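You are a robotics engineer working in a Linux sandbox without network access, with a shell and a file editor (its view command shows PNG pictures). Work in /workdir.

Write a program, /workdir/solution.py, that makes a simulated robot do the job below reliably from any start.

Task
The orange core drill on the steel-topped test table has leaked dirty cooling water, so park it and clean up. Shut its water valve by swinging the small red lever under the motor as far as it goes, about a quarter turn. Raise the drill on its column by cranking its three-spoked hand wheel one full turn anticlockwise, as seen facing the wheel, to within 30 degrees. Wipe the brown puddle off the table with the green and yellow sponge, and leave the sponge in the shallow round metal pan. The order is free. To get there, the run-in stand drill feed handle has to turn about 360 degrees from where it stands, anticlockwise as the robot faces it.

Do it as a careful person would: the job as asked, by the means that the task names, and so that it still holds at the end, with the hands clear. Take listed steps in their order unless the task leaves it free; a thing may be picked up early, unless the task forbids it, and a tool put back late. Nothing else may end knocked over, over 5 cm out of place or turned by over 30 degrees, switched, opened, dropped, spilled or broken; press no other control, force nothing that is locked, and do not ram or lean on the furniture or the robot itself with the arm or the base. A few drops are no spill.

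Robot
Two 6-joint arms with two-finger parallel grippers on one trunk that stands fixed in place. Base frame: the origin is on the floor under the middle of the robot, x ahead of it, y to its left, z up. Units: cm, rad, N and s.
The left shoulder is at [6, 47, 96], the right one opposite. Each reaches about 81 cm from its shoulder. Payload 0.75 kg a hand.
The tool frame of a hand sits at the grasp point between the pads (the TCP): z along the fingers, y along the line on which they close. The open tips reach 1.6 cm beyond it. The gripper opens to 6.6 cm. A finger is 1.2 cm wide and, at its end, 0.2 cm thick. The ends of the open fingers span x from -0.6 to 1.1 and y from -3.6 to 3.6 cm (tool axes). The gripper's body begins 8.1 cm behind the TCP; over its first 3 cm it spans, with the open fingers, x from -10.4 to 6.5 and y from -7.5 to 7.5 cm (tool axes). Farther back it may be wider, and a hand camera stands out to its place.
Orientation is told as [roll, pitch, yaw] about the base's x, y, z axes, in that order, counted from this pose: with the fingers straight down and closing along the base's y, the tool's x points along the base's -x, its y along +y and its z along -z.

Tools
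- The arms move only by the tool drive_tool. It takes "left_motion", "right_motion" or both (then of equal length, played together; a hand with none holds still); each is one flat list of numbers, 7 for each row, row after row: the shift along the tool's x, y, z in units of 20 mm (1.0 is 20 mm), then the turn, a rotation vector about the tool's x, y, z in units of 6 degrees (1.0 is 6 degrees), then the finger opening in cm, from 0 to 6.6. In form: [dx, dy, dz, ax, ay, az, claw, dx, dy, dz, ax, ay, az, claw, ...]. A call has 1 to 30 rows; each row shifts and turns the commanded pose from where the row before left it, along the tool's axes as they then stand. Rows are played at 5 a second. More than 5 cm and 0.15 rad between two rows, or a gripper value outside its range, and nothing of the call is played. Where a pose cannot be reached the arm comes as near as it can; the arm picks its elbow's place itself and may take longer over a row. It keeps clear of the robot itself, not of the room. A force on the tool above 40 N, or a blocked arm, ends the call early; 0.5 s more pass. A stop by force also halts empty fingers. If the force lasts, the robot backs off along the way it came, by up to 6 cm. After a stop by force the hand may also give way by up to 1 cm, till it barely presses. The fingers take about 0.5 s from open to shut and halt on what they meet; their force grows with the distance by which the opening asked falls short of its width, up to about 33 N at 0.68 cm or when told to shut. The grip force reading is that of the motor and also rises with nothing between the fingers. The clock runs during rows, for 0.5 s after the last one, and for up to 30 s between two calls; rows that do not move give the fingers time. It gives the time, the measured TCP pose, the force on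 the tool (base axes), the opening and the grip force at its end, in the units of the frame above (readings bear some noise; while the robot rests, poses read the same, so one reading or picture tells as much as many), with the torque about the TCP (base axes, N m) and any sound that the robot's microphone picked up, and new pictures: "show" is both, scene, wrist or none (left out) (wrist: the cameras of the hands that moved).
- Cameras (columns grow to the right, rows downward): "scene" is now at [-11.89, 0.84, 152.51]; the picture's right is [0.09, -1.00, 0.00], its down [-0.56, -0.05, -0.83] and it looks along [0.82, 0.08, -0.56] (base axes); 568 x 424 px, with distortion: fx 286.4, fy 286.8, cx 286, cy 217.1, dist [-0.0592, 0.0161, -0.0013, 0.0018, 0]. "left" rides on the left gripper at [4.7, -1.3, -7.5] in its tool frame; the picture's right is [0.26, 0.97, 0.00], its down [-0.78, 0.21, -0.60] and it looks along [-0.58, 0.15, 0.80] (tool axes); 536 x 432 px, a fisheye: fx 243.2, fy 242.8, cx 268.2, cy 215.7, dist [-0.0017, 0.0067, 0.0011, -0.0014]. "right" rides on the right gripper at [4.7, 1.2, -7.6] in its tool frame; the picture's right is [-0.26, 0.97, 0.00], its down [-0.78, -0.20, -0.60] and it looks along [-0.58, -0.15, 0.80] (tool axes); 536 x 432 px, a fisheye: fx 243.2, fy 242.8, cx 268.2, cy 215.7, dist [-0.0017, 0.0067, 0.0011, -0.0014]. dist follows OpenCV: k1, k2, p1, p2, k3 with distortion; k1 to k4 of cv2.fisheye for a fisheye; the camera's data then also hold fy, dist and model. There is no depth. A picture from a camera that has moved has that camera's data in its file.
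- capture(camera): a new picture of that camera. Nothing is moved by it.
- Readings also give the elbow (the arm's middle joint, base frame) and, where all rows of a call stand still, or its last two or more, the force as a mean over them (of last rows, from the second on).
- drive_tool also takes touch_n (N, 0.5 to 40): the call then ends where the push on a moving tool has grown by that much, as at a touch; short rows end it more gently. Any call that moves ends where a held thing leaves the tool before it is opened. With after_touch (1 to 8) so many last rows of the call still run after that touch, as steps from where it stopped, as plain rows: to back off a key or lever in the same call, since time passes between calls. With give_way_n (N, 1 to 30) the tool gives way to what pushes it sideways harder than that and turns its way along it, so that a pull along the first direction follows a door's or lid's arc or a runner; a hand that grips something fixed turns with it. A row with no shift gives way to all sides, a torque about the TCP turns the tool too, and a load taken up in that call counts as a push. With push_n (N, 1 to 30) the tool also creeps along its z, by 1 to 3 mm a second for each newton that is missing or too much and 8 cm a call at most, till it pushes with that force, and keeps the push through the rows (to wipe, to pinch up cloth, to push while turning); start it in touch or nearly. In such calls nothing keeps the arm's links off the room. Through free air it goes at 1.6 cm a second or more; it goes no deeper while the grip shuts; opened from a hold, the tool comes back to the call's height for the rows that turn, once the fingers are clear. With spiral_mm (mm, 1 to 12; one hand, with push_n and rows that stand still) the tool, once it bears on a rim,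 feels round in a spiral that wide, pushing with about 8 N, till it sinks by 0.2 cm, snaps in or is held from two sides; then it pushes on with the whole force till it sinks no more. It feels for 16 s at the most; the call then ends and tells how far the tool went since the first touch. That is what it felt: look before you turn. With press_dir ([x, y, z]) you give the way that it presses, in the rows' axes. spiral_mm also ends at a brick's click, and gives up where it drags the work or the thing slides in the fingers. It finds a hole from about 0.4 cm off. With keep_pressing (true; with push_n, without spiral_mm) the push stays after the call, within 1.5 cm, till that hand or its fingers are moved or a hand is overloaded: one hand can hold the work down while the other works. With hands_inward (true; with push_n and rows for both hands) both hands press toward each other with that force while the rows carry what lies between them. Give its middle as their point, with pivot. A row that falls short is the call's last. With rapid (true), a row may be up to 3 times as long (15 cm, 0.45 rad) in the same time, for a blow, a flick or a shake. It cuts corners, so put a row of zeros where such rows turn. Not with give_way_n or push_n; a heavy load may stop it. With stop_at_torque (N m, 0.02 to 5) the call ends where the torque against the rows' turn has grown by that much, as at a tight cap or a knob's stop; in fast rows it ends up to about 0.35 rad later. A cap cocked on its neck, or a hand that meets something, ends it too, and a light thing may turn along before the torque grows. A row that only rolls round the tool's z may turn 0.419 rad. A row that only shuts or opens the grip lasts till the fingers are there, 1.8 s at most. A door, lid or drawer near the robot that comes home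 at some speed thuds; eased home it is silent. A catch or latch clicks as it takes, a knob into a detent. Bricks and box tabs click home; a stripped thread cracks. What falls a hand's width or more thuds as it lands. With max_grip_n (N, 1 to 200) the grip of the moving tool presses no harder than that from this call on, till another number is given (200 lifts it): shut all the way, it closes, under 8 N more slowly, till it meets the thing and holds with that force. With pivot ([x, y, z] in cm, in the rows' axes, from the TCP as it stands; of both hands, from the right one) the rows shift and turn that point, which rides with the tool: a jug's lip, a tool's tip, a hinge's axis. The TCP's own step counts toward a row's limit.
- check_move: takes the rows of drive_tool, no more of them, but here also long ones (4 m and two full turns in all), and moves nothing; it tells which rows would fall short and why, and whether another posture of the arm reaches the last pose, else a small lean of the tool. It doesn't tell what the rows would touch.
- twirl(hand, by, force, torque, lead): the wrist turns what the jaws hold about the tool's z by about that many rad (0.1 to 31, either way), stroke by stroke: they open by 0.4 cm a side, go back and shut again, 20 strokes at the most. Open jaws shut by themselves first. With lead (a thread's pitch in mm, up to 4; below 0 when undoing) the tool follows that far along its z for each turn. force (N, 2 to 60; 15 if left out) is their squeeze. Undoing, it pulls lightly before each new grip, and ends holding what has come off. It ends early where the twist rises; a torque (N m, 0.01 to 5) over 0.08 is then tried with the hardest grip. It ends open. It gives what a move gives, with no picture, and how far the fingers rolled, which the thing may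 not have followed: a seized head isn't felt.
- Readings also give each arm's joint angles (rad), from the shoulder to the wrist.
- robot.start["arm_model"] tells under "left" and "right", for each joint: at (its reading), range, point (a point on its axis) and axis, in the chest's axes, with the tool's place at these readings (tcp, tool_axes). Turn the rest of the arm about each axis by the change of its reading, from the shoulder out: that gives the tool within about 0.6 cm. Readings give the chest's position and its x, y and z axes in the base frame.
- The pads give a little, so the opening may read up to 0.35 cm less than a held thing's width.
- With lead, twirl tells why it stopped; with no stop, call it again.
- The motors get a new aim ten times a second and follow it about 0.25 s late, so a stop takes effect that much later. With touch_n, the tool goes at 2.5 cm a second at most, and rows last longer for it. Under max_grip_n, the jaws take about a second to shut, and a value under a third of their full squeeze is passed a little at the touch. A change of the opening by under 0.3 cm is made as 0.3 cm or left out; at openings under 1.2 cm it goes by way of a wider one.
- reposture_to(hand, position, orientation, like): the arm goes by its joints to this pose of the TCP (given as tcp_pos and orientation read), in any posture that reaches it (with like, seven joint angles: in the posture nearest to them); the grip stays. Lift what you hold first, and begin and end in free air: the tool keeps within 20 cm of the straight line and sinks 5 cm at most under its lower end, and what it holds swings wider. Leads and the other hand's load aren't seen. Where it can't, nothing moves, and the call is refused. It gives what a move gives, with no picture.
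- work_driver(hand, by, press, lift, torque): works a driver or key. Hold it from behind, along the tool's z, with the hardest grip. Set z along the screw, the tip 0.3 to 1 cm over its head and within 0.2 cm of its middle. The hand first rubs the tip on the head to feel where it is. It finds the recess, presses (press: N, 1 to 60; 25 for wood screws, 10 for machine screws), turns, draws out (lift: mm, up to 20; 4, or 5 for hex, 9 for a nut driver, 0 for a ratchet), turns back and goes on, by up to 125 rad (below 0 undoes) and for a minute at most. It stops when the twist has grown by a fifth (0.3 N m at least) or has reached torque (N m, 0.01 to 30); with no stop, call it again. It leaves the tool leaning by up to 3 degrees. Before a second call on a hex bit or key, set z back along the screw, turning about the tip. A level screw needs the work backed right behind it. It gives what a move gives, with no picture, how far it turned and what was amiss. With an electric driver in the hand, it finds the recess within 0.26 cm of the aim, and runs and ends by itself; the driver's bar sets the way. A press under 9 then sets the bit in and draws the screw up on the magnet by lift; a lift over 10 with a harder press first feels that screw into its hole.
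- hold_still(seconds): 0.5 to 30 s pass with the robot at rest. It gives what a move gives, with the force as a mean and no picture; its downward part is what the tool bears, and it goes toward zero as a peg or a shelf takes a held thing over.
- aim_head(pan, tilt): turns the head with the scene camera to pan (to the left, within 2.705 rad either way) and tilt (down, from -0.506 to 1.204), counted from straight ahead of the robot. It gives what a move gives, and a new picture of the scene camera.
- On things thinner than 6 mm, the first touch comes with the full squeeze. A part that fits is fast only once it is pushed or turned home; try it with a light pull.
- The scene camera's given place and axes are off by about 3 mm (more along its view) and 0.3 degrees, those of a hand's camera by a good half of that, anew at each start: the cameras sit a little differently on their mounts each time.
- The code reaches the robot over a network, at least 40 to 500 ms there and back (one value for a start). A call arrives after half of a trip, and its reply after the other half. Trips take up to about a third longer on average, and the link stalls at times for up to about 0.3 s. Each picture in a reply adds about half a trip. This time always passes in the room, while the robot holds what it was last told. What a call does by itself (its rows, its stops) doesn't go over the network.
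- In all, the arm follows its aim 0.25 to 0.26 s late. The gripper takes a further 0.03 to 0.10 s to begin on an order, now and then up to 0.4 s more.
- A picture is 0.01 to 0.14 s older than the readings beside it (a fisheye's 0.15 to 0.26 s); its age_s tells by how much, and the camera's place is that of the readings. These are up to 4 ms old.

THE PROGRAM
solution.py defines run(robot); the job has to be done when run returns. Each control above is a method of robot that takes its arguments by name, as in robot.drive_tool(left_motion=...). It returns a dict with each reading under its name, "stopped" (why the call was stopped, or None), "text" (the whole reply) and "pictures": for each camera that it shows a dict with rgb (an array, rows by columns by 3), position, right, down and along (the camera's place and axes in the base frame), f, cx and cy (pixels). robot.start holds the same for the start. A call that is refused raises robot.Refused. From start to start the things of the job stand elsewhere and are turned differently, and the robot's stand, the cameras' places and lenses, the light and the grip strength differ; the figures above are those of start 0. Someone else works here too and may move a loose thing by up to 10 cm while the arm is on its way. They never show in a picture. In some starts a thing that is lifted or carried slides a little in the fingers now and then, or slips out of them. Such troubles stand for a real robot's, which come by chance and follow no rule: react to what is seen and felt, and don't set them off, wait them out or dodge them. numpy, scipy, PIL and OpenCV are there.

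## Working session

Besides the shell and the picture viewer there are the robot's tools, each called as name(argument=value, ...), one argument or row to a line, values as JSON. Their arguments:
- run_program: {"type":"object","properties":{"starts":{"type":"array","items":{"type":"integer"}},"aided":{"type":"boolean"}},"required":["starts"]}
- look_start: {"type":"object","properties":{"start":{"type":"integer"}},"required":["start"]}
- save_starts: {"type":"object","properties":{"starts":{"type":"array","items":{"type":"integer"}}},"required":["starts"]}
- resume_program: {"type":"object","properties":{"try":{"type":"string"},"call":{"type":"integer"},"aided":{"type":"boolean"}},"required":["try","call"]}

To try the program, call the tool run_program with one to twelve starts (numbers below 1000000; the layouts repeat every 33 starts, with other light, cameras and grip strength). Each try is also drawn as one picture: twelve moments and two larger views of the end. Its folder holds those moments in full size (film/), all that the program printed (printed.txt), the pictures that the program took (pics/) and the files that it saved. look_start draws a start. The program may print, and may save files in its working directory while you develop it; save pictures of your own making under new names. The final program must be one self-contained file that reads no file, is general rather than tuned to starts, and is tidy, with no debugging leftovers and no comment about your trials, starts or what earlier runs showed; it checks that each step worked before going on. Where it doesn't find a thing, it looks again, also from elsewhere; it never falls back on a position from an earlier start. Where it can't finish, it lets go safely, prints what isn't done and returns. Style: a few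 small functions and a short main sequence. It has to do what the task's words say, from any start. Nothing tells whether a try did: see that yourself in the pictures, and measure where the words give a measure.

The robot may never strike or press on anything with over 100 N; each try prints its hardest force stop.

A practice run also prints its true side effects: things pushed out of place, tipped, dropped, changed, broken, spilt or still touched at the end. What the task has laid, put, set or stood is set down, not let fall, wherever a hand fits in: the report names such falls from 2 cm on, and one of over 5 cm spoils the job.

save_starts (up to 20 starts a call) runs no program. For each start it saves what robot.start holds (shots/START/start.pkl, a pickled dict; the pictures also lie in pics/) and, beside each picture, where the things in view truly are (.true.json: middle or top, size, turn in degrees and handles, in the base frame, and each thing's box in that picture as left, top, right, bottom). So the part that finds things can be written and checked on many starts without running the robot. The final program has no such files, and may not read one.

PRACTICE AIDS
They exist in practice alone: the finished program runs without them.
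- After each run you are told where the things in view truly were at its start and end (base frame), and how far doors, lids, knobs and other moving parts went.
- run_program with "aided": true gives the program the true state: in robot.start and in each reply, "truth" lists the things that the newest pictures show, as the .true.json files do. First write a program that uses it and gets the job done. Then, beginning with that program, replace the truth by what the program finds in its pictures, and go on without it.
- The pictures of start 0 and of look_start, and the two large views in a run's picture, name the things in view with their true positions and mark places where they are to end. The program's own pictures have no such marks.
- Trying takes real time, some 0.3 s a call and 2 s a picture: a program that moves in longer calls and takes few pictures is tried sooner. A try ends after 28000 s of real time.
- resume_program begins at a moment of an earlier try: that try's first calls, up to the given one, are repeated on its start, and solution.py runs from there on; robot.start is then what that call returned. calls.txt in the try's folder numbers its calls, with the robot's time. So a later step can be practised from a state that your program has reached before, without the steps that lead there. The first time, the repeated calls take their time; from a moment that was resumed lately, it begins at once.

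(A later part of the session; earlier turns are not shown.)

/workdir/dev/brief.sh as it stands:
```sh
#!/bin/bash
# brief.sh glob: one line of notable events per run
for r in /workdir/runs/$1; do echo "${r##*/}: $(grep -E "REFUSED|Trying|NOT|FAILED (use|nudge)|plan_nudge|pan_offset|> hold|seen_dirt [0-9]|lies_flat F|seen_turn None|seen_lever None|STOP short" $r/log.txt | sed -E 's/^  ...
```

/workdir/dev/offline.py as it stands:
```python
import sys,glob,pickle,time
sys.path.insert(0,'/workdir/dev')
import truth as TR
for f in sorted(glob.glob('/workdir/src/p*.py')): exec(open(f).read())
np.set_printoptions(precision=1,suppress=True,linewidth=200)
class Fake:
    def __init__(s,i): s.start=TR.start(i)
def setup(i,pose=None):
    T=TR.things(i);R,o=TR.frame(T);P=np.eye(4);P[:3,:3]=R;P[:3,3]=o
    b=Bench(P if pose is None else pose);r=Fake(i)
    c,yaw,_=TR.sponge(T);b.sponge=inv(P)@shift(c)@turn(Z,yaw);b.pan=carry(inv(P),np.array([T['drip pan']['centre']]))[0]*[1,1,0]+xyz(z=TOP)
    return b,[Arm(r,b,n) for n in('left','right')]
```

```bash
cd /workdir; dev/brief.sh '043*'; grep -E "crank|seen_turn|grip<stroke|REFUSED" runs/043_start105/log.txt | cut -c1-190; grep -E "crank" runs/043_start53/log.txt runs/043_start94/log.txt -h| cut -c1-190
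```

```text
043_start105: REFUSED;REFUSED;
043_start138: REFUSED;REFUSED;
043_start40: 
043_start53: 
043_start72: REFUSED;REFUSED;
043_start94: 
   > seen_turn -0.5
   > seen_turn 0.0
   REFUSED, by rows True [  7.3 -26.4 107.    3.3  59.3 -11.5] [ 22.4 -45.3 140.3  11.4 -42.  -34.6]
   REFUSED, by rows True [ 22.  -44.1 140.1  11.2 -41.6 -34.2] [ 29.8 -54.  156.9  15.3 -92.3 -46.1]
   > seen_turn 5.0
 21.7 r grip<stroke<raise_ n3 [-12.3   1.6 126.3] lag [-0.   0.1  0.3] F [-7  1  0] op 2.0 [-12 -53 158  16 -70 -34] wheel 1 
 24.5 r crank<stroke<raise n11 [-12.5   7.7 125.2] lag [ 0.6  2.  -2.9] F [-6  2  1] op 2.1 [-12 -53 157   0 -58 -41] wheel -20 STOP 11 : F at 50 N 
 27.5 r crank<stroke<raise n12 [-11.9  12.1 120.2] lag [ 0.3  1.1 -2.7] F [ 3 -5 18] op 2.3 [-13 -53 158 -15 -44 -44] wheel -44 
 30.0 r crank<stroke<raise n10 [-11.9  14.7 114.8] lag [ 0.3  0.3 -3. ] F [ 3  5 22] op 2.3 [-12 -53 158 -34 -31 -46] wheel -69 
 32.6 r crank<stroke<raise n10 [-11.8  14.9 109. ] lag [ 0.1 -0.2 -2.8] F [ 8 10 21] op 2.3 [-12 -53 158 -63 -19 -36] wheel -96 
 35.6 r crank<stroke<raise n10 [-11.5  13.1 104. ] lag [-0.5 -0.1 -2.2] F [12 -4 20] op 2.3 [ -12  -53  158 -114  -13   -1] wheel -120 
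 36.8 r crank<stroke<raise n3 [-11.6  13.1 104.1] lag [0.1 0.  0.9] F [ -2   8 -15] op 2.3 [ -13  -53  157 -122  -15    6] wheel -120 
 38.3 r grip<stroke<raise_ n3 [-11.5  13.1 104.5] lag [-0.  -0.   0.5] F [ 1  1 -4] op 6.5 [ -13  -53  157 -120  -14    6] wheel -120 
   > seen_turn 119.0
   > seen_turn 127.0
 49.9 r grip<stroke<raise_ n3 [-12.    1.8 128.9] lag [-0.   0.3  0.4] F [-10 -10   0] op 2.1 [-12 -54 154  17 -64 -37] wheel -120 
 52.3 r crank<stroke<raise n12 [-12.1   6.  128.4] lag [ 0.5  4.1 -3.7] F [-4  1  3] op 2.1 [-13 -54 153   4 -56 -39] wheel -134 STOP 10 : F at 55 N 
 55.2 r crank<stroke<raise n11 [-12.1  11.4 124.4] lag [ 0.5  1.3 -2.7] F [-2 -5 19] op 2.2 [-12 -54 153 -12 -43 -43] wheel -158 
 57.8 r crank<stroke<raise n10 [-11.9  14.6 119.2] lag [ 0.5  0.6 -3.1] F [ 5  3 23] op 2.3 [-12 -54 153 -31 -31 -44] wheel -183 
 60.3 r crank<stroke<raise n10 [-11.9  15.5 113.3] lag [ 0.3 -0.  -2.9] F [ 7  9 21] op 2.3 [-12 -54 153 -64 -21 -31] wheel -209 
 63.3 r crank<stroke<raise n10 [-11.6  13.9 107.2] lag [-0.5  0.  -2.3] F [10 -5 20] op 2.3 [ -13  -54  154 -121  -17    7] wheel -237 
 64.4 r crank<stroke<raise n3 [-11.7  13.9 107.3] lag [ 0.1 -0.   0.8] F [ -3  -2 -13] op 2.3 [ -13  -54  153 -124  -19   11] wheel -236 
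 65.8 r grip<stroke<raise_ n3 [-11.5  14.  108. ] lag [-0.  -0.1  0.2] F [-1  6 -6] op 6.6 [ -13  -54  152 -123  -19   11] wheel -236 
   > seen_turn 236.5
   > seen_turn 234.9
 91.3 r grip<stroke<raise_ n3 [-11.8  12.8 108.3] lag [0.1 0.  0.1] F [-5  0  0] op 2.3 [ -11  -56  149   27   23 -133] wheel -234 
 94.0 r crank<stroke<raise n11 [-11.5   9.  104.4] lag [-0.1 -0.9 -1.7] F [ 9 14 17] op 2.2 [ -11  -56  149    2   33 -131] wheel -258 
 96.6 r crank<stroke<raise n10 [-11.4   4.  102.5] lag [-0.3 -1.2 -1.4] F [13 13 16] op 2.2 [ -12  -56  149  -16   45 -135] wheel -282 
 99.2 r crank<stroke<raise n10 [-11.3  -1.3 102.6] lag [-0.5 -1.9 -1.3] F [10 22 23] op 2.2 [ -11  -57  148  -32   56 -141] wheel -304 
101.7 r crank<stroke<raise n10 [-11.3  -7.2 104.6] lag [-0.6 -2.  -0.4] F [ 2 19 14] op 2.2 [ -10  -57  147  -48   67 -149] wheel -329 
104.5 r crank<stroke<raise n10 [-11.3 -12.2 109.2] lag [-0.7 -1.7  0.7] F [ 9 18  4] op 2.1 [ -10  -57  148  -67   77 -156] wheel -354 
105.5 r crank<stroke<raise n2 [-11.4 -12.1 109.3] lag [ 0.  -0.1  0.9] F [  4  -2 -17] op 2.1 [  -9  -56  147  -67   77 -158] wheel -354 
106.8 r grip<stroke<raise_ n3 [-11.4 -12.2 109.7] lag [0.1 0.  0.5] F [ 3 -5 -5] op 6.6 [  -9  -56  147  -66   78 -158] wheel -354 
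   > seen_turn 354.0
 17.4 r crank<stroke<raise n12 [-11.5 -13.9 107. ] lag [-0.9 -2.   5.6] F [ 12   4 -14] op 2.1 [ 26  43  53  98 -72   5] wheel -24 
 20.1 r crank<stroke<raise n10 [-11.4 -13.6 113. ] lag [-1.7 -0.9  6.2] F [-16 -13 -21] op 2.1 [ 26  44  53  79 -74  -4] wheel -48 
 22.9 r crank<stroke<raise n10 [-11.3 -10.9 118.5] lag [-2.2  1.   5.9] F [-18 -13 -19] op 2.2 [ 26  44  54  58 -73 -13] wheel -74 
 25.6 r crank<stroke<raise n10 [-11.1  -6.4 122.4] lag [-2.2  3.1  4.1] F [ -6 -11 -13] op 2.2 [ 25  44  54  38 -69 -22] wheel -99 
 28.3 r crank<stroke<raise n10 [-10.9  -1.  124. ] lag [-1.9  4.6  1.5] F [-15 -20 -11] op 2.2 [ 24  44  54  19 -61 -29] wheel -124 
 30.0 r crank<stroke<raise n5 [-10.9   0.  124. ] lag [-1.8  4.6  1. ] F [-21 -22 -10] op 2.2 [ 24  44  54  17 -60 -31] wheel -128 
 31.7 r crank<stroke<raise n4 [-10.9   0.  124. ] lag [-0.  0.  1.] F [ 5  2 -1] op 2.2 [ 24  44  54  17 -60 -32] wheel -128 STOP 4 : F at 40 N 
 48.0 r crank<stroke<raise n12 [-11.6 -14.3 112. ] lag [-1.3 -1.6  5.7] F [ 11   5 -12] op 2.2 [ 26  43  48  94 -74  -4] wheel -152 
 50.7 r crank<stroke<raise n10 [-11.5 -13.2 117.9] lag [-2.  -0.3  6.1] F [ 13   5 -14] op 2.2 [ 26  43  49  74 -73 -13] wheel -176 
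 53.4 r crank<stroke<raise n10 [-11.3  -9.8 123.2] lag [-2.3  1.6  5.2] F [-21 -15 -20] op 2.2 [ 26  43  49  54 -69 -21] wheel -202 
 54.4 r crank<stroke<raise n10 [-11.3  -9.5 123.4] lag [-1.9  8.3  6.2] F [ 1 -1  0] op 2.2 [ 25  43  49  52 -69 -21] wheel -204 STOP 2 : F at 40 N 
 58.0 r crank<stroke<raise n12 [-11.   -4.4 126.7] lag [-2.1  3.8  2.8] F [  2 -11 -13] op 2.2 [ 25  43  49  32 -61 -27] wheel -228 
 61.2 r crank<stroke<raise n10 [-10.8   0.8 127.6] lag [-1.7  4.8  0.1] F [  0 -15  -5] op 2.3 [ 24  43  49  15 -53 -32] wheel -251 
 63.5 r crank<stroke<raise n4 [-10.6   0.6 127.8] lag [-0.3  0.2  0.8] F [7 3 1] op 2.0 [ 24  43  48  16 -51 -33] wheel -250 STOP 4 : F at 40 N 
 80.6 r crank<stroke<raise n12 [-11.5 -14.4 115.3] lag [-1.6 -1.6  5.8] F [  3  -2 -17] op 2.2 [ 26  43  42  94 -74 -11] wheel -273 
 83.8 r crank<stroke<raise n10 [-11.4 -13.1 121.3] lag [-2.3 -0.2  6. ] F [-6 -4 -2] op 2.2 [ 26  44  43  74 -71 -19] wheel -298 STOP 10 : F at 40 N 
 85.4 r crank<stroke<raise n12 [-11.4 -12.8 122. ] lag [-2.2  4.9  9.2] F [13  5  5] op 2.2 [ 26  44  43  71 -71 -19] wheel -301 STOP 5 : F at 40 N 
 87.8 r crank<stroke<raise n12 [-11.4 -11.1 124.9] lag [-2.2  4.   6.6] F [18  7  6] op 2.2 [ 26  44  43  62 -68 -23] wheel -314 STOP 9 : F at 40 N 
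 89.8 r crank<stroke<raise n12 [-11.3 -10.  126.2] lag [-2.   6.4  6. ] F [3 0 3] op 2.2 [ 26  44  43  56 -66 -25] wheel -321 STOP 7 : F at 40 N 
 92.2 r crank<stroke<raise n12 [-11.2  -7.7 128.2] lag [-1.9  6.1  4. ] F [17  6  7] op 2.2 [ 25  44  43  46 -62 -27] wheel -334 STOP 9 : F at 40 N 
 95.3 r crank<stroke<raise n12 [-11.   -2.6 130.5] lag [-1.8  4.4  1.2] F [-10 -18 -12] op 2.2 [ 24  44  43  27 -53 -32] wheel -356 
 97.0 r crank<stroke<raise n5 [-10.9  -0.8 130.8] lag [-1.7  4.7  0.3] F [-14 -22 -10] op 2.2 [ 24  43  42  21 -50 -33] wheel -364 
 99.0 r crank<stroke<raise n4 [-10.7  -0.9 131.2] lag [-0.3  0.1  0.5] F [-33 -13 -15] op 2.0 [ 24  44  41  23 -48 -34] wheel -363 
 16.7 l crank<stroke<raise n12 [-11.  -14.4 107.9] lag [-1.2  0.   5.5] F [ -6  21 -12] op 2.0 [-24  35  66  96  21 -10] wheel -25 
 20.1 l crank<stroke<raise n10 [-11.  -14.2 115. ] lag [-0.9  1.2  6. ] F [ -2   7 -14] op 1.9 [-24  36  66 138  32 -62] wheel -49 
 22.9 l crank<stroke<raise n10 [-11.1 -10.9 120.9] lag [-0.5  2.1  5.2] F [ 5 -6 -7] op 1.9 [-24  36  66 147  51 -84] wheel -72 
 25.8 l crank<stroke<raise n10 [-11.2  -5.4 125. ] lag [0.1 2.2 3.1] F [  7 -15   4] op 1.9 [-24  36  66 148  70 -98] wheel -96 
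 28.9 l crank<stroke<raise n10 [-11.3  -0.2 126.3] lag [0.6 1.9 1. ] F [ 0 -4  0] op 1.9 [ -24   36   66  144   85 -111] wheel -117 STOP 10 : F at 40 N 
 29.8 l crank<stroke<raise n1 [-11.3  -0.4 126.3] lag [0.  0.2 1.1] F [-5  9 -9] op 1.9 [ -24   36   66  144   84 -111] wheel -116 
 50.4 l crank<stroke<raise n12 [-10.6 -14.  109.1] lag [-1.9 -0.2  6. ] F [ -2  19 -12] op 1.9 [-24  35  63  74  22  16] wheel -140 
 53.2 l crank<stroke<raise n10 [-10.5 -14.4 116.2] lag [-1.5  1.1  6.6] F [  3   1 -12] op 1.8 [-23  35  63 127  25 -48] wheel -163 
 56.0 l crank<stroke<raise n10 [-10.6 -11.8 122.4] lag [-1.2  2.3  6.3] F [  0   7 -14] op 1.8 [-23  35  63 145  42 -78] wheel -186 
 59.3 l crank<stroke<raise n10 [-10.8  -6.5 127.1] lag [-0.5  2.4  4.2] F [ 10 -22  -2] op 1.9 [-24  35  62 147  62 -94] wheel -212 
 61.6 l crank<stroke<raise n10 [-11.   -2.9 128.5] lag [0.2 4.4 2.3] F [-2  2 -3] op 1.9 [ -24   35   63  146   73 -102] wheel -226 STOP 8 : F at 40 N 
 64.4 l crank<stroke<raise n7 [-10.9  -0.9 128.8] lag [0.  2.4 1.9] F [ 2 -5  1] op 2.3 [ -24   35   62  144   79 -107] wheel -233 STOP 7 : F at 40 N 
 65.8 l crank<stroke<raise n1 [-11.   -1.1 129.6] lag [0.1 0.2 0.2] F [-6 14 -6] op 2.0 [ -24   35   61  144   77 -105] wheel -233 
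 84.7 l crank<stroke<raise n12 [-11.  -13.7 111.8] lag [-1.5  0.   5.4] F [ -4  14 -10] op 1.9 [-24  34  58  61  26  31] wheel -259 
 88.1 l crank<stroke<raise n10 [-10.7 -14.3 119. ] lag [-1.3  1.3  5.8] F [  1   3 -12] op 1.9 [-24  34  58 113  23 -33] wheel -283 
 90.8 l crank<stroke<raise n10 [-10.9 -11.8 124.9] lag [-0.9  2.4  6. ] F [  6  -7 -11] op 1.9 [-24  34  59 140  38 -70] wheel -305 
 93.6 l crank<stroke<raise n10 [-11.   -7.  129.5] lag [-0.4  2.8  4.3] F [ 14 -28   5] op 1.9 [-24  34  59 144  57 -88] wheel -329 
 96.4 l crank<stroke<raise n10 [-11.1  -0.9 131.8] lag [0.2 2.1 1.7] F [ 12 -20  14] op 1.9 [ -24   34   58  142   74 -103] wheel -354 
 97.6 l crank<stroke<raise n2 [-11.   -1.3 131.8] lag [-0.1  0.4  1.1] F [-14  29 -11] op 1.9 [ -24   34   57  142   73 -101] wheel -352 
```

```bash
cd /workdir; python3 dev/mk.py final; awk 'length>120' solution.py; python3 -m pyflakes solution.py 2>&1 | head; python3 -c "import solution"; wc solution.py; grep -n "print" solution.py
```

```text
python3.13: No module named pyflakes
 1222  7487 56623 solution.py
1206:            print(f"Trying again to {what}: {failure}." if first else f"NOT DONE: could not {what}: {failure}.")
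1214:        print("NOT DONE: nothing of the job, as the table with the drill was not found.")
```

View /workdir/runs/043_start105/film.png

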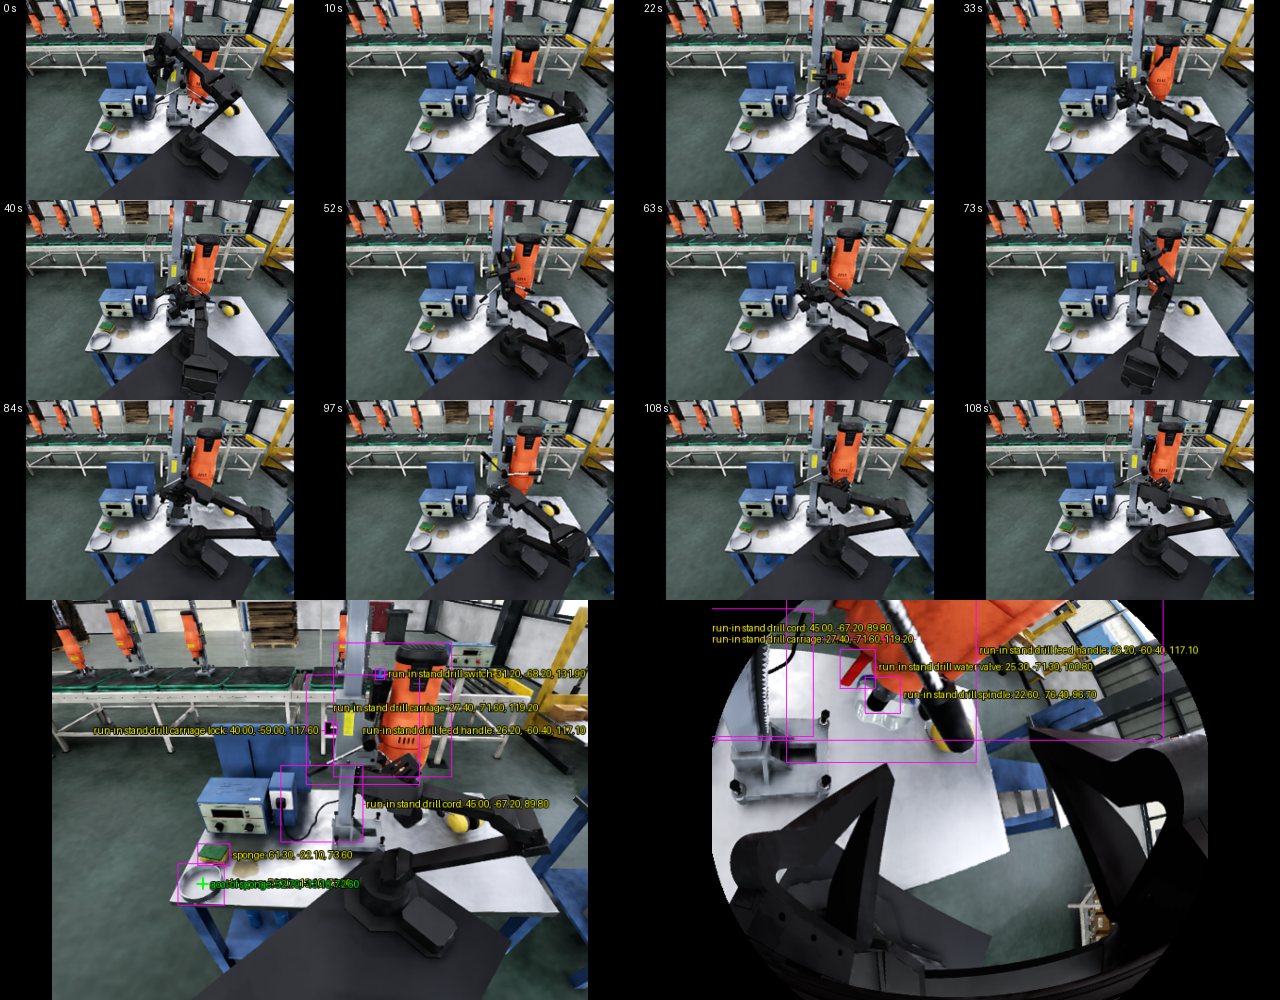

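run_program(
  starts=[204,237,226,300,301,302,305,309,315,317],
)

```text
start 204: the program ran to its end; ended at 294 s after 164 calls; force stops 9, the hardest at 59 N; side effects: none; picture: runs/044_start204/film.png
truly, at the start (base frame, cm): run-in stand drill water valve middle [25.3, -71.3, 92.1], turned to 80.0 degrees (shut 0.0, open 80.0); run-in stand drill feed handle middle [26.2, -60.4, 108.5], turned to 0.1 degrees (shut 0.0, open 360.0); sponge middle [61.3, -22.1, 73.6]; drip pan middle [52.7, -13.1, 73.5], turned -135.0 degrees; run-in stand drill carriage lock middle [40.0, -59.0, 109.0], turned to 0.0 degrees (shut 0.0, open 180.0); run-in stand drill carriage middle [27.4, -71.6, 110.5], slid to -0.0 (shut 0.0, open 26.0); run-in stand drill plug middle [55.7, -50.1, 86.0], turned -135.0 degrees; run-in stand drill cord middle [46.6, -67.5, 84.8]; run-in stand drill spindle middle [22.6, -76.4, 88.0], turned to 0.0 degrees (shut 0.0, open 360.0)
truly, at the end (base frame, cm): run-in stand drill water valve middle [26.5, -70.2, 102.9], turned to 0.0 degrees (shut 0.0, open 80.0); run-in stand drill feed handle middle [26.2, -60.4, 117.1], turned to -352.0 degrees (shut 0.0, open 360.0); sponge middle [51.7, -12.9, 73.9]; drip pan middle [53.0, -13.4, 73.5], turned -134.0 degrees; run-in stand drill carriage lock middle [40.0, -59.0, 117.6], turned to -0.0 degrees (shut 0.0, open 180.0); run-in stand drill carriage middle [27.4, -71.6, 119.1], slid to 8.6 (shut 0.0, open 26.0); run-in stand drill switch middle [31.2, -68.2, 131.9], turned to -25.0 degrees (shut -25.0, open 25.0); run-in stand drill spindle middle [22.6, -76.4, 96.6], turned to 0.0 degrees (shut 0.0, open 360.0); run-in stand drill cord middle [45.0, -67.2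, 89.8]; run-in stand drill plug middle [55.7, -50.1, 86.0], turned -135.0 degrees
truly, parts that move: run-in stand drill water valve turns from 0 (shut) to 80 (open) degrees: 80 at the start, -0 to 80 on the way, 0 at the end; run-in stand drill feed handle turns from 0 (shut) to 360 (open) degrees: 0.1 at the start, -354.7 to 0.1 on the way, -352 at the end; run-in stand drill carriage lock turns from 0 (shut) to 180 (open) degrees: 0 at the start, 0 to 0 on the way, -0 at the end; run-in stand drill carriage slides from 0 (shut) to 260 (open) mm: -0 at the start, -0 to 86.7 on the way, 86 at the end; run-in stand drill spindle turns from 0 (shut) to 360 (open) degrees: 0 at the start, 0 to 0 on the way, 0 at the end; run-in stand volts dial turns from 0 (shut) to 180 (open) degrees: 0 at the start, 0 to 0 on the way, 0 at the end; run-in stand drill switch turns from -25 (shut) to 25 (open) degrees: -25 at the start, -25 to -25 on the way, -25 at the end; run-in stand power switch turns from 0 (shut) to 90 (open) degrees: 0 at the start, 0 to 0 on the way, 0 at the end

start 237: the program ran to its end; ended at 250 s after 154 calls; force stops 3, the hardest at 40 N; side effects: none; picture: runs/044_start237/film.png
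truly, at the start (base frame, cm): run-in stand drill water valve middle [25.3, -71.3, 92.1], turned to 80.0 degrees (shut 0.0, open 80.0); run-in stand drill feed handle middle [26.2, -60.4, 108.5], turned to 0.1 degrees (shut 0.0, open 360.0); sponge middle [61.3, -22.1, 73.6]; drip pan middle [52.7, -13.1, 73.5], turned -135.0 degrees; run-in stand drill carriage lock middle [40.0, -59.0, 109.0], turned to 0.0 degrees (shut 0.0, open 180.0); run-in stand drill carriage middle [27.4, -71.6, 110.5], slid to -0.0 (shut 0.0, open 26.0); run-in stand drill plug middle [55.7, -50.1, 86.0], turned -135.0 degrees; run-in stand drill cord middle [46.6, -67.5, 84.8]; run-in stand drill spindle middle [22.6, -76.4, 88.0], turned to 0.0 degrees (shut 0.0, open 360.0)
truly, at the end (base frame, cm): run-in stand drill water valve middle [26.5, -70.2, 102.6], turned to 0.0 degrees (shut 0.0, open 80.0); run-in stand drill feed handle middle [26.2, -60.4, 116.9], turned to -341.7 degrees (shut 0.0, open 360.0); sponge middle [52.7, -14.3, 73.9]; drip pan middle [53.0, -13.6, 73.5], turned -135.0 degrees; run-in stand drill carriage middle [27.4, -71.6, 118.9], slid to 8.35 (shut 0.0, open 26.0); run-in stand drill switch middle [31.2, -68.2, 131.6], turned to -25.0 degrees (shut -25.0, open 25.0); run-in stand drill spindle middle [22.6, -76.4, 96.4], turned to 0.0 degrees (shut 0.0, open 360.0); run-in stand drill cord middle [45.0, -67.2, 89.6]; run-in stand drill plug middle [55.7, -50.1, 86.0], turned -135.0 degrees
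truly, parts that move: run-in stand drill water valve turns from 0 (shut) to 80 (open) degrees: 80 at the start, 0 to 80 on the way, 0 at the end; run-in stand drill feed handle turns from 0 (shut) to 360 (open) degrees: 0.1 at the start, -348.7 to 1 on the way, -341.7 at the end; run-in stand drill carriage lock turns from 0 (shut) to 180 (open) degrees: 0 at the start, 0 to 0 on the way, 0 at the end; run-in stand drill carriage slides from 0 (shut) to 260 (open) mm: -0 at the start, -0.2 to 85.2 on the way, 83.5 at the end; run-in stand drill spindle turns from 0 (shut) to 360 (open) degrees: 0 at the start, 0 to 0 on the way, 0 at the end; run-in stand drill switch turns from -25 (shut) to 25 (open) degrees: -25 at the start, -25 to -25 on the way, -25 at the end; run-in stand volts dial turns from 0 (shut) to 180 (open) degrees: 0 at the start, 0 to 0 on the way, 0 at the end; run-in stand power switch turns from 0 (shut) to 90 (open) degrees: 0 at the start, 0 to 0 on the way, 0 at the end

start 226: the program ran to its end; ended at 338 s after 186 calls; force stops 4, the hardest at 42 N; side effects: none; picture: runs/044_start226/film.png
truly, at the start (base frame, cm): run-in stand drill water valve middle [74.9, 35.9, 92.1], turned to 80.0 degrees (shut 0.0, open 80.0); run-in stand drill feed handle middle [63.9, 36.8, 108.5], turned to 0.1 degrees (shut 0.0, open 360.0); sponge middle [24.1, 76.2, 73.6]; drip pan middle [16.6, 63.3, 73.5], turned -45.0 degrees; run-in stand drill carriage lock middle [62.5, 50.6, 109.0], turned to 0.0 degrees (shut 0.0, open 180.0); run-in stand drill plug middle [53.6, 66.3, 86.0], turned -45.0 degrees; run-in stand drill switch middle [71.7, 41.8, 123.3], turned to -25.0 degrees (shut -25.0, open 25.0)
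truly, at the end (base frame, cm): run-in stand drill water valve middle [73.7, 37.1, 102.9], turned to 0.0 degrees (shut 0.0, open 80.0); run-in stand drill feed handle middle [63.9, 36.8, 117.1], turned to -353.1 degrees (shut 0.0, open 360.0); sponge middle [15.7, 64.8, 73.9]; drip pan middle [15.3, 64.3, 73.5], turned -42.0 degrees; run-in stand drill carriage lock middle [62.5, 50.6, 117.6], turned to -0.0 degrees (shut 0.0, open 180.0); run-in stand drill plug middle [53.6, 66.3, 86.0], turned -45.0 degrees; run-in stand drill switch middle [71.7, 41.8, 131.9], turned to -25.0 degrees (shut -25.0, open 25.0)
truly, parts that move: run-in stand drill water valve turns from 0 (shut) to 80 (open) degrees: 80 at the start, -0 to 80 on the way, 0 at the end; run-in stand drill feed handle turns from 0 (shut) to 360 (open) degrees: 0.1 at the start, -355.4 to 0.8 on the way, -353.1 at the end; run-in stand drill carriage lock turns from 0 (shut) to 180 (open) degrees: 0 at the start, 0 to 0 on the way, -0 at the end; run-in stand drill switch turns from -25 (shut) to 25 (open) degrees: -25 at the start, -25 to -25 on the way, -25 at the end; run-in stand drill carriage slides from 0 (shut) to 260 (open) mm: -0 at the start, -0.2 to 86.8 on the way, 86.3 at the end; run-in stand volts dial turns from 0 (shut) to 180 (open) degrees: 0 at the start, 0 to 0 on the way, 0 at the end; run-in stand drill spindle turns from 0 (shut) to 360 (open) degrees: 0 at the start, 0 to 0 on the way, 0 at the end; run-in stand power switch turns from 0 (shut) to 90 (open) degrees: 0 at the start, 0 to 0 on the way, 0 at the end

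start 300: the program ran to its end; ended at 233 s after 154 calls; force stops 4, the hardest at 40 N; side effects: none; picture: runs/044_start300/film.png
truly, at the start (base frame, cm): run-in stand drill water valve middle [73.3, -32.5, 92.1], turned to 80.0 degrees (shut 0.0, open 80.0); run-in stand drill feed handle middle [66.2, -24.2, 108.5], turned to 0.1 degrees (shut 0.0, open 360.0); sponge middle [67.8, 31.3, 73.6]; drip pan middle [51.5, 28.0, 73.5], turned -90.0 degrees
truly, at the end (base frame, cm): run-in stand drill water valve middle [73.3, -30.9, 103.0], turned to 0.0 degrees (shut 0.0, open 80.0); run-in stand drill feed handle middle [66.2, -24.2, 117.2], turned to -356.5 degrees (shut 0.0, open 360.0); sponge middle [50.9, 28.7, 73.9]; drip pan middle [51.8, 28.6, 73.5], turned -90.0 degrees
truly, parts that move: run-in stand drill water valve turns from 0 (shut) to 80 (open) degrees: 80 at the start, -0 to 80 on the way, 0 at the end; run-in stand drill feed handle turns from 0 (shut) to 360 (open) degrees: 0.1 at the start, -357.7 to 0.3 on the way, -356.5 at the end; run-in stand drill carriage slides from 0 (shut) to 260 (open) mm: -0 at the start, -0.1 to 87.4 on the way, 87.1 at the end; run-in stand drill switch turns from -25 (shut) to 25 (open) degrees: -25 at the start, -25 to -25 on the way, -25 at the end; run-in stand drill carriage lock turns from 0 (shut) to 180 (open) degrees: 0 at the start, 0 to 0 on the way, -0 at the end; run-in stand drill spindle turns from 0 (shut) to 360 (open) degrees: 0 at the start, 0 to 0 on the way, 0 at the end; run-in stand volts dial turns from 0 (shut) to 180 (open) degrees: 0 at the start, 0 to 0 on the way, 0 at the end; run-in stand power switch turns from 0 (shut) to 90 (open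) degrees: 0 at the start, 0 to 0 on the way, 0 at the end

start 301: the program ran to its end; ended at 257 s after 163 calls; force stops 1, the hardest at 40 N; side effects: none; picture: runs/044_start301/film.png
truly, at the start (base frame, cm): run-in stand drill water valve middle [73.3, -32.5, 92.1], turned to 80.0 degrees (shut 0.0, open 80.0); run-in stand drill feed handle middle [66.2, -24.2, 108.5], turned to 0.1 degrees (shut 0.0, open 360.0); sponge middle [70.1, 21.2, 73.6]; drip pan middle [51.5, 28.0, 73.5], turned -90.0 degrees
truly, at the end (base frame, cm): run-in stand drill water valve middle [73.3, -30.9, 102.8], turned to 0.0 degrees (shut 0.0, open 80.0); run-in stand drill feed handle middle [66.2, -24.2, 117.0], turned to -347.5 degrees (shut 0.0, open 360.0); sponge middle [52.1, 28.1, 73.9]; drip pan middle [51.6, 28.4, 73.5], turned -88.0 degrees
truly, parts that move: run-in stand drill water valve turns from 0 (shut) to 80 (open) degrees: 80 at the start, -0 to 80 on the way, 0 at the end; run-in stand drill feed handle turns from 0 (shut) to 360 (open) degrees: 0.1 at the start, -348.5 to 0.2 on the way, -347.5 at the end; run-in stand drill switch turns from -25 (shut) to 25 (open) degrees: -25 at the start, -25 to -25 on the way, -25 at the end; run-in stand drill carriage slides from 0 (shut) to 260 (open) mm: -0 at the start, -0.1 to 85.2 on the way, 84.9 at the end; run-in stand drill carriage lock turns from 0 (shut) to 180 (open) degrees: 0 at the start, 0 to 0 on the way, -0 at the end; run-in stand drill spindle turns from 0 (shut) to 360 (open) degrees: 0 at the start, 0 to 0 on the way, 0 at the end; run-in stand volts dial turns from 0 (shut) to 180 (open) degrees: 0 at the start, 0 to 0 on the way, 0 at the end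; run-in stand power switch turns from 0 (shut) to 90 (open) degrees: 0 at the start, 0 to 0 on the way, 0 at the end

start 302: the program ran to its end; ended at 258 s after 161 calls; force stops 2, the hardest at 40 N; side effects: none; picture: runs/044_start302/film.png
truly, at the start (base frame, cm): run-in stand drill water valve middle [73.3, -32.5, 92.1], turned to 80.0 degrees (shut 0.0, open 80.0); run-in stand drill feed handle middle [66.2, -24.2, 108.5], turned to 0.1 degrees (shut 0.0, open 360.0); sponge middle [65.7, 28.7, 73.6]; drip pan middle [51.5, 28.0, 73.5], turned -90.0 degrees
truly, at the end (base frame, cm): run-in stand drill water valve middle [73.3, -30.9, 103.0], turned to 0.0 degrees (shut 0.0, open 80.0); run-in stand drill feed handle middle [66.2, -24.2, 117.2], turned to -356.9 degrees (shut 0.0, open 360.0); sponge middle [51.8, 27.4, 73.9]; drip pan middle [51.8, 28.1, 73.5], turned -90.0 degrees
truly, parts that move: run-in stand drill water valve turns from 0 (shut) to 80 (open) degrees: 80 at the start, -0 to 80 on the way, 0 at the end; run-in stand drill feed handle turns from 0 (shut) to 360 (open) degrees: 0.1 at the start, -358 to 1.2 on the way, -356.9 at the end; run-in stand drill carriage slides from 0 (shut) to 260 (open) mm: -0 at the start, -0.3 to 87.5 on the way, 87.2 at the end; run-in stand drill switch turns from -25 (shut) to 25 (open) degrees: -25 at the start, -25 to -25 on the way, -25 at the end; run-in stand drill carriage lock turns from 0 (shut) to 180 (open) degrees: 0 at the start, 0 to 0 on the way, -0 at the end; run-in stand drill spindle turns from 0 (shut) to 360 (open) degrees: 0 at the start, 0 to 0 on the way, 0 at the end; run-in stand volts dial turns from 0 (shut) to 180 (open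) degrees: 0 at the start, 0 to 0 on the way, 0 at the end; run-in stand power switch turns from 0 (shut) to 90 (open) degrees: 0 at the start, 0 to 0 on the way, 0 at the end

start 305: the program ran to its end; ended at 278 s after 149 calls; force stops 0; side effects: none; picture: runs/044_start305/film.png
truly, at the start (base frame, cm): run-in stand drill water valve middle [73.3, -32.5, 92.1], turned to 80.0 degrees (shut 0.0, open 80.0); run-in stand drill feed handle middle [66.2, -24.2, 108.5], turned to 0.1 degrees (shut 0.0, open 360.0); sponge middle [65.5, 25.1, 73.6]; drip pan middle [51.0, 30.8, 73.5], turned 103.0 degrees
truly, at the end (base frame, cm): run-in stand drill water valve middle [73.3, -30.9, 103.0], turned to 0.0 degrees (shut 0.0, open 80.0); run-in stand drill feed handle middle [66.2, -24.2, 117.2], turned to -355.1 degrees (shut 0.0, open 360.0); sponge middle [51.7, 30.3, 73.9]; drip pan middle [51.5, 30.6, 73.5], turned 104.0 degrees
truly, parts that move: run-in stand drill water valve turns from 0 (shut) to 80 (open) degrees: 80 at the start, -0 to 80 on the way, 0 at the end; run-in stand drill feed handle turns from 0 (shut) to 360 (open) degrees: 0.1 at the start, -356.4 to 0.5 on the way, -355.1 at the end; run-in stand drill switch turns from -25 (shut) to 25 (open) degrees: -25 at the start, -25 to -25 on the way, -25 at the end; run-in stand drill carriage slides from 0 (shut) to 260 (open) mm: -0 at the start, -0.1 to 87.1 on the way, 86.8 at the end; run-in stand drill carriage lock turns from 0 (shut) to 180 (open) degrees: 0 at the start, 0 to 0 on the way, -0 at the end; run-in stand drill spindle turns from 0 (shut) to 360 (open) degrees: 0 at the start, 0 to 0 on the way, 0 at the end; run-in stand volts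 dial turns from 0 (shut) to 180 (open) degrees: 0 at the start, 0 to 0 on the way, 0 at the end; run-in stand power switch turns from 0 (shut) to 90 (open) degrees: 0 at the start, 0 to 0 on the way, 0 at the end

start 309: the program ran to its end; ended at 560 s after 387 calls; force stops 0; side effects: drip pan was pushed out of place; picture: runs/044_start309/film.png
truly, at the start (base frame, cm): run-in stand drill water valve middle [68.3, -32.5, 92.1], turned to 80.0 degrees (shut 0.0, open 80.0); run-in stand drill feed handle middle [61.2, -24.2, 108.5], turned to 0.1 degrees (shut 0.0, open 360.0); sponge middle [61.5, 28.3, 73.6]; drip pan middle [46.5, 28.0, 73.5], turned -90.0 degrees; run-in stand drill carriage middle [70.0, -31.3, 110.5], slid to -0.0 (shut 0.0, open 26.0)
truly, at the end (base frame, cm): run-in stand drill water valve middle [68.3, -30.9, 103.1], turned to 0.0 degrees (shut 0.0, open 80.0); run-in stand drill feed handle middle [61.2, -24.2, 117.3], turned to -360.5 degrees (shut 0.0, open 360.0); sponge middle [55.4, 27.3, 73.9]; drip pan middle [56.0, 28.3, 73.5], turned -92.0 degrees; run-in stand drill carriage middle [70.0, -31.3, 119.3], slid to 8.81 (shut 0.0, open 26.0); run-in stand drill spindle middle [70.0, -38.0, 96.8], turned to 0.0 degrees (shut 0.0, open 360.0)
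truly, parts that move: run-in stand drill water valve turns from 0 (shut) to 80 (open) degrees: 80 at the start, -0 to 80 on the way, 0 at the end; run-in stand drill feed handle turns from 0 (shut) to 360 (open) degrees: 0.1 at the start, -361.6 to 1.3 on the way, -360.5 at the end; run-in stand drill carriage slides from 0 (shut) to 260 (open) mm: -0 at the start, -0.3 to 88.3 on the way, 88.1 at the end; run-in stand drill switch turns from -25 (shut) to 25 (open) degrees: -25 at the start, -25 to -25 on the way, -25 at the end; run-in stand drill carriage lock turns from 0 (shut) to 180 (open) degrees: 0 at the start, 0 to 0 on the way, -0 at the end; run-in stand drill spindle turns from 0 (shut) to 360 (open) degrees: 0 at the start, 0 to 0 on the way, 0 at the end; run-in stand volts dial turns from 0 (shut) to 180 (open) degrees: 0 at the start, 0 to 0 on the way, 0 at the end; run-in stand power switch turns from 0 (shut) to 90 (open) degrees: 0 at the start, 0 to 0 on the way, 0 at the end
Trying again to wipe up and leave the sponge in the pan: the table is not clean, or the sponge not in the pan.

start 315: the program ran to its end; ended at 238 s after 155 calls; force stops 3, the hardest at 40 N; side effects: none; picture: runs/044_start315/film.png
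truly, at the start (base frame, cm): run-in stand drill water valve middle [73.3, -27.5, 92.1], turned to 80.0 degrees (shut 0.0, open 80.0); run-in stand drill feed handle middle [66.2, -19.2, 108.5], turned to 0.1 degrees (shut 0.0, open 360.0); sponge middle [65.9, 36.6, 73.6]; drip pan middle [51.5, 33.0, 73.5], turned -90.0 degrees
truly, at the end (base frame, cm): run-in stand drill water valve middle [73.3, -25.9, 103.0], turned to 0.0 degrees (shut 0.0, open 80.0); run-in stand drill feed handle middle [66.2, -19.2, 117.2], turned to -356.9 degrees (shut 0.0, open 360.0); sponge middle [50.6, 32.4, 73.9]; drip pan middle [51.4, 33.1, 73.5], turned -90.0 degrees
truly, parts that move: run-in stand drill water valve turns from 0 (shut) to 80 (open) degrees: 80 at the start, -0 to 80 on the way, 0 at the end; run-in stand drill feed handle turns from 0 (shut) to 360 (open) degrees: 0.1 at the start, -357.7 to 0.2 on the way, -356.9 at the end; run-in stand drill carriage slides from 0 (shut) to 260 (open) mm: -0 at the start, -0 to 87.4 on the way, 87.2 at the end; run-in stand drill switch turns from -25 (shut) to 25 (open) degrees: -25 at the start, -25 to -25 on the way, -25 at the end; run-in stand drill carriage lock turns from 0 (shut) to 180 (open) degrees: 0 at the start, 0 to 0 on the way, -0 at the end; run-in stand drill spindle turns from 0 (shut) to 360 (open) degrees: 0 at the start, 0 to 0 on the way, 0 at the end; run-in stand power switch turns from 0 (shut) to 90 (open) degrees: 0 at the start, 0 to 0 on the way, 0 at the end; run-in stand volts dial turns from 0 (shut) to 180 (open) degrees: 0 at the start, 0 to 0 on the way, 0 at the end

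start 317: the program ran to its end; ended at 245 s after 159 calls; force stops 3, the hardest at 40 N; side effects: none; picture: runs/044_start317/film.png
truly, at the start (base frame, cm): run-in stand drill water valve middle [78.3, -32.5, 92.1], turned to 80.0 degrees (shut 0.0, open 80.0); run-in stand drill feed handle middle [71.2, -24.2, 108.5], turned to 0.1 degrees (shut 0.0, open 360.0); sponge middle [73.8, 27.7, 73.6]; drip pan middle [56.5, 28.0, 73.5], turned -90.0 degrees
truly, at the end (base frame, cm): run-in stand drill water valve middle [78.3, -30.9, 103.1], turned to 0.0 degrees (shut 0.0, open 80.0); run-in stand drill feed handle middle [71.2, -24.2, 117.3], turned to -360.6 degrees (shut 0.0, open 360.0); sponge middle [57.3, 28.9, 73.9]; drip pan middle [56.7, 28.4, 73.5], turned -89.0 degrees
truly, parts that move: run-in stand drill water valve turns from 0 (shut) to 80 (open) degrees: 80 at the start, -0 to 80 on the way, 0 at the end; run-in stand drill feed handle turns from 0 (shut) to 360 (open) degrees: 0.1 at the start, -361.9 to 1.4 on the way, -360.6 at the end; run-in stand drill switch turns from -25 (shut) to 25 (open) degrees: -25 at the start, -25 to -25 on the way, -25 at the end; run-in stand drill carriage slides from 0 (shut) to 260 (open) mm: -0 at the start, -0.4 to 88.4 on the way, 88.1 at the end; run-in stand drill carriage lock turns from 0 (shut) to 180 (open) degrees: 0 at the start, 0 to 0 on the way, -0 at the end; run-in stand drill spindle turns from 0 (shut) to 360 (open) degrees: 0 at the start, 0 to 0 on the way, 0 at the end; run-in stand power switch turns from 0 (shut) to 90 (open) degrees: 0 at the start, 0 to 0 on the way, 0 at the end; run-in stand volts dial turns from 0 (shut) to 180 (open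) degrees: 0 at the start, 0 to 0 on the way, 0 at the end
```

View /workdir/runs/044_start309/film.png

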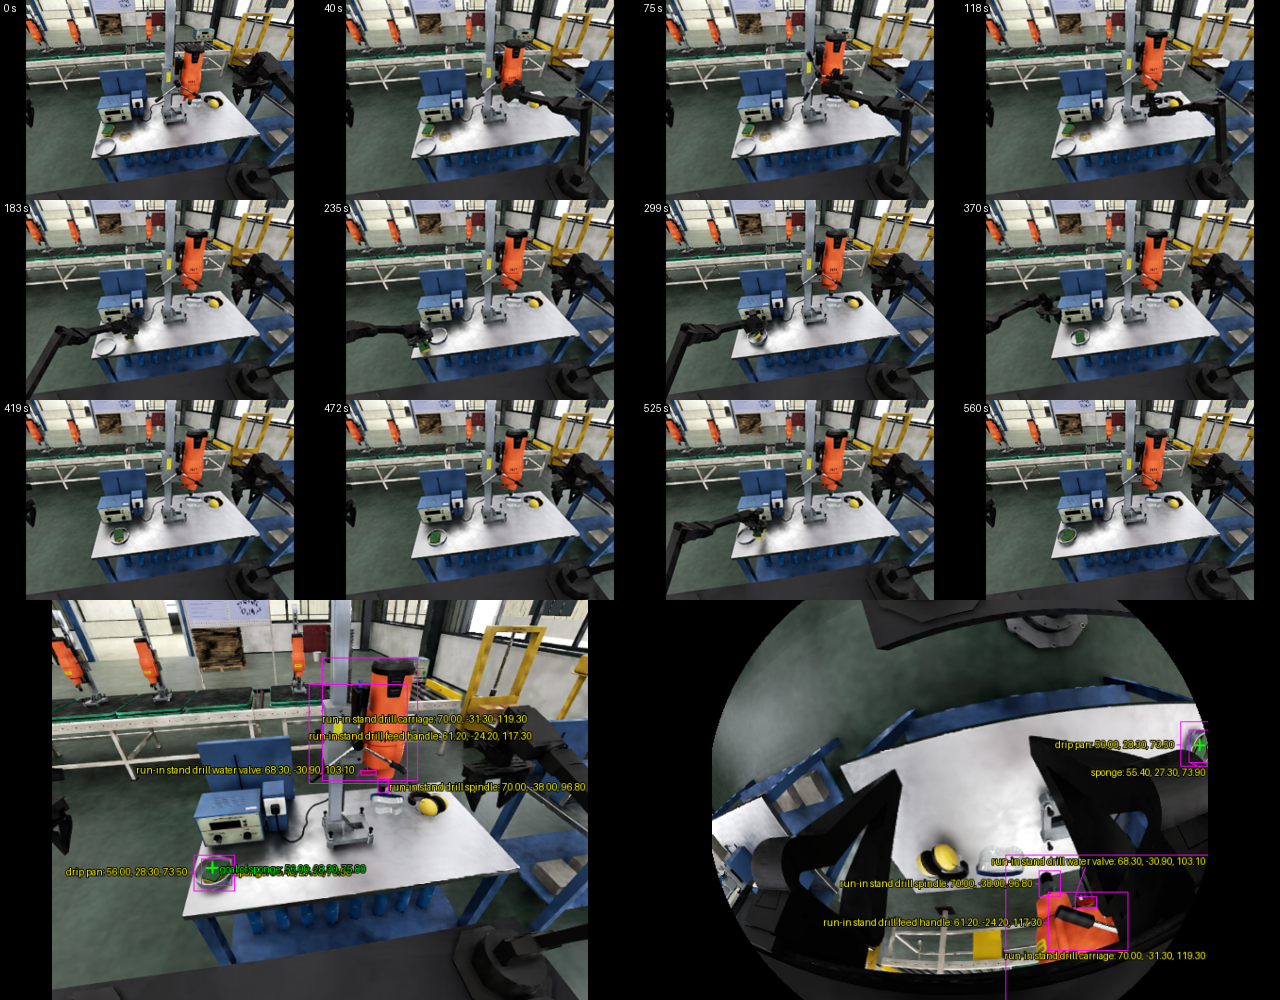

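```bash
cd /workdir; ls runs/044_start309 runs/044_start309/pics | head -150 | tr '\n' ' '; cat runs/044_start309/printed.txt; cat dev/table.py dev/vf.py
```

```text
runs/044_start309: calls.txt film film.png pics printed.txt solution.py  runs/044_start309/pics: 000_left.json 000_left.png 000_right.json 000_right.png 000_scene.json 000_scene.png 001_scene.json 001_scene.png 006_right.json 006_right.png 022_scene.json 022_scene.png 025_right.json 025_right.png 040_scene.json 040_scene.png 045_right.json 045_right.png 060_scene.json 060_scene.png 065_right.json 065_right.png 076_right.json 076_right.png 091_right.json 091_right.png 099_scene.json 099_scene.png 103_left.json 103_left.png 107_left.json 107_left.png 109_left.json 109_left.png 111_left.json 111_left.png 113_left.json 113_left.png 142_left.json 142_left.png 143_scene.json 143_scene.png 152_left.json 152_left.png 157_scene.json 157_scene.png 158_scene.json 158_scene.png 162_left.json 162_left.png 165_left.json 165_left.png 167_left.json 167_left.png 170_left.json 170_left.png 172_left.json 172_left.png 180_scene.json 180_scene.png 181_scene.json 181_scene.png 196_scene.json 196_scene.png 197_scene.json 197_scene.png 201_left.json 201_left.png 204_left.json 204_left.png 206_left.json 206_left.png 208_left.json 208_left.png 210_left.json 210_left.png 220_left.json 220_left.png 221_scene.json 221_scene.png 229_left.json 229_left.png 237_scene.json 237_scene.png 241_left.json 241_left.png 244_left.json 244_left.png 246_left.json 246_left.png 248_left.json 248_left.png 250_left.json 250_left.png 252_left.json 252_left.png 254_left.json 254_left.png 263_scene.json 263_scene.png 280_scene.json 280_scene.png 284_left.json 284_left.png 287_left.json 287_left.png 289_left.json 289_left.png 291_left.json 291_left.png 293_left.json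 293_left.png 301_scene.json 301_scene.png 317_scene.json 317_scene.png 321_left.json 321_left.png 324_left.json 324_left.png 326_left.json 326_left.png 328_left.json 328_left.png 330_left.json 330_left.png 332_left.json 332_left.png 341_scene.json 341_scene.png 360_scene.json 360_scene.png 364_left.json 364_left.png 367_left.json 367_left.png 369_left.json 369_left.png 371_left.json 371_left.png 373_left.json Trying again to wipe up and leave the sponge in the pan: the table is not clean, or the sponge not in the pan.
"""table.py glob: first and last scene views of the table front, rectified -> pics/m.png"""
exec(open('/workdir/dev/offline.py').read())
from PIL import Image
cols=[]
for run in sorted(r for g in sys.argv[1:] for r in glob.glob('/workdir/runs/'+g)):
    V=[d for d in (pickle.load(open(f,'rb')) for f in sorted(glob.glob(run+'/view_*.pkl'))) if 'seen_dirt' in d['who']]
    if not V: continue
    ims=[]
    for d in (V[0],V[-1]):
        v=View(d['p'],d['state']['pose'],d['state']['mount']);plane=front_of_table(TOP,0.15)[::-1,::-1][:,30:-50]
        im=np.nan_to_num(np.moveaxis(v.colours(plane),0,-1)).astype(np.uint8).copy()
        cv2.putText(im,run.split('/')[-1],(2,12),0,0.45,(255,0,0),1);ims.append(im)
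    cols.append(np.vstack(ims))
n=min(len(cols),4 if len(cols)<=8 else 6)
while len(cols)%n: cols.append(cols[0]*0)
Image.fromarray(np.vstack([np.hstack(cols[k:k+n]) for k in range(0,len(cols),n)])).save('/workdir/pics/m.png')
"""vf.py cols run:view,view ... -> pics/m.png (whole saved views)"""
import sys,pickle,numpy as np,cv2
from PIL import Image
cols=int(sys.argv[1]);ims=[]
for a in sys.argv[2:]:
    run,vs=a.split(':')
    for k in vs.split(','):
        p=pickle.load(open(f'/workdir/runs/{run}/view_{int(k):03d}.pkl','rb'))['p']
        im=cv2.resize(p['rgb'],(536,432)).copy()
        cv2.putText(im,f'{run} {k}',(2,424),0,0.45,(255,0,0),1);ims.append(im)
while len(ims)%cols: ims.append(ims[0]*0)
Image.fromarray(np.vstack([np.hstack(ims[k:k+cols]) for k in range(0,len(ims),cols)])).save('/workdir/pics/m.png')
```

```bash
cd /workdir; cat > dev/pf.py <<'EOF'
"""pf.py run cols crop names... -> pics/m.png (the program's own pictures; scene pictures cropped to x0,y0,x1,y1)"""
import sys,numpy as np,cv2
from PIL import Image
run,cols,crop=sys.argv[1],int(sys.argv[2]),[int(x) for x in sys.argv[3].split(',')];ims=[]
import glob
for k in sys.argv[4:]:
    f=glob.glob(f'/workdir/runs/{run}/pics/{k}*.png')[-1] if k[0].isdigit() else sorted(glob.glob(f'/workdir/runs/{run}/film/*'))[int(k[1:])]
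    im=np.array(Image.open(f).convert('RGB'))
    if '_left' not in f and '_right' not in f: im=im[crop[1]:crop[3],crop[0]:crop[2]]
    im=cv2.resize(im,(400,320),interpolation=cv2.INTER_CUBIC).copy()
    cv2.putText(im,f.split('/')[-1],(2,314),0,0.5,(255,0,0),1);ims.append(im)
while len(ims)%cols: ims.append(ims[0]*0)
Image.fromarray(np.vstack([np.hstack(ims[k:k+cols]) for k in range(0,len(ims),cols)])).save('/workdir/pics/m.png')
EOF
ls runs/044_start309/film; python3 dev/pf.py 044_start309 4 110,220,250,332 099 142 143 152 157 162 172 180 196 201 220 221; sed -n '113,160p' runs/044_start309/calls.txt | tr '\n' ';'
```

```text
00_0s.png
01_40s.png
02_75s.png
03_118s.png
04_183s.png
05_235s.png
06_299s.png
07_370s.png
08_419s.png
09_472s.png
10_525s.png
11_560s.png
113 197.8 s drive_tool;114 199.6 s drive_tool;115 201.4 s drive_tool;116 201.6 s capture;117 202.8 s capture;118 204.3 s drive_tool;119 205.3 s drive_tool;120 206.7 s drive_tool;121 209.9 s drive_tool;122 211.4 s drive_tool;123 213.0 s drive_tool;124 215.8 s drive_tool;125 216.1 s capture;126 217.6 s drive_tool;127 219.1 s reposture_to;128 220.6 s reposture_to;129 222.1 s reposture_to;130 222.3 s capture;131 223.0 s capture;132 225.0 s reposture_to;133 226.5 s reposture_to;134 227.9 s reposture_to;135 228.2 s capture;136 229.8 s drive_tool;137 231.4 s drive_tool;138 231.7 s capture;139 233.2 s drive_tool;140 233.5 s capture;141 234.8 s drive_tool;142 235.1 s capture;143 236.8 s drive_tool;144 237.1 s capture;145 238.6 s drive_tool;146 240.0 s drive_tool;147 242.8 s drive_tool;148 244.3 s reposture_to;149 245.8 s reposture_to;150 247.2 s reposture_to;151 247.5 s capture;152 248.2 s capture;153 250.3 s reposture_to;154 251.7 s reposture_to;155 253.2 s reposture_to;156 254.9 s drive_tool;157 256.1 s drive_tool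;158 257.9 s drive_tool;159 259.8 s drive_tool;160 260.8 s drive_tool;
```

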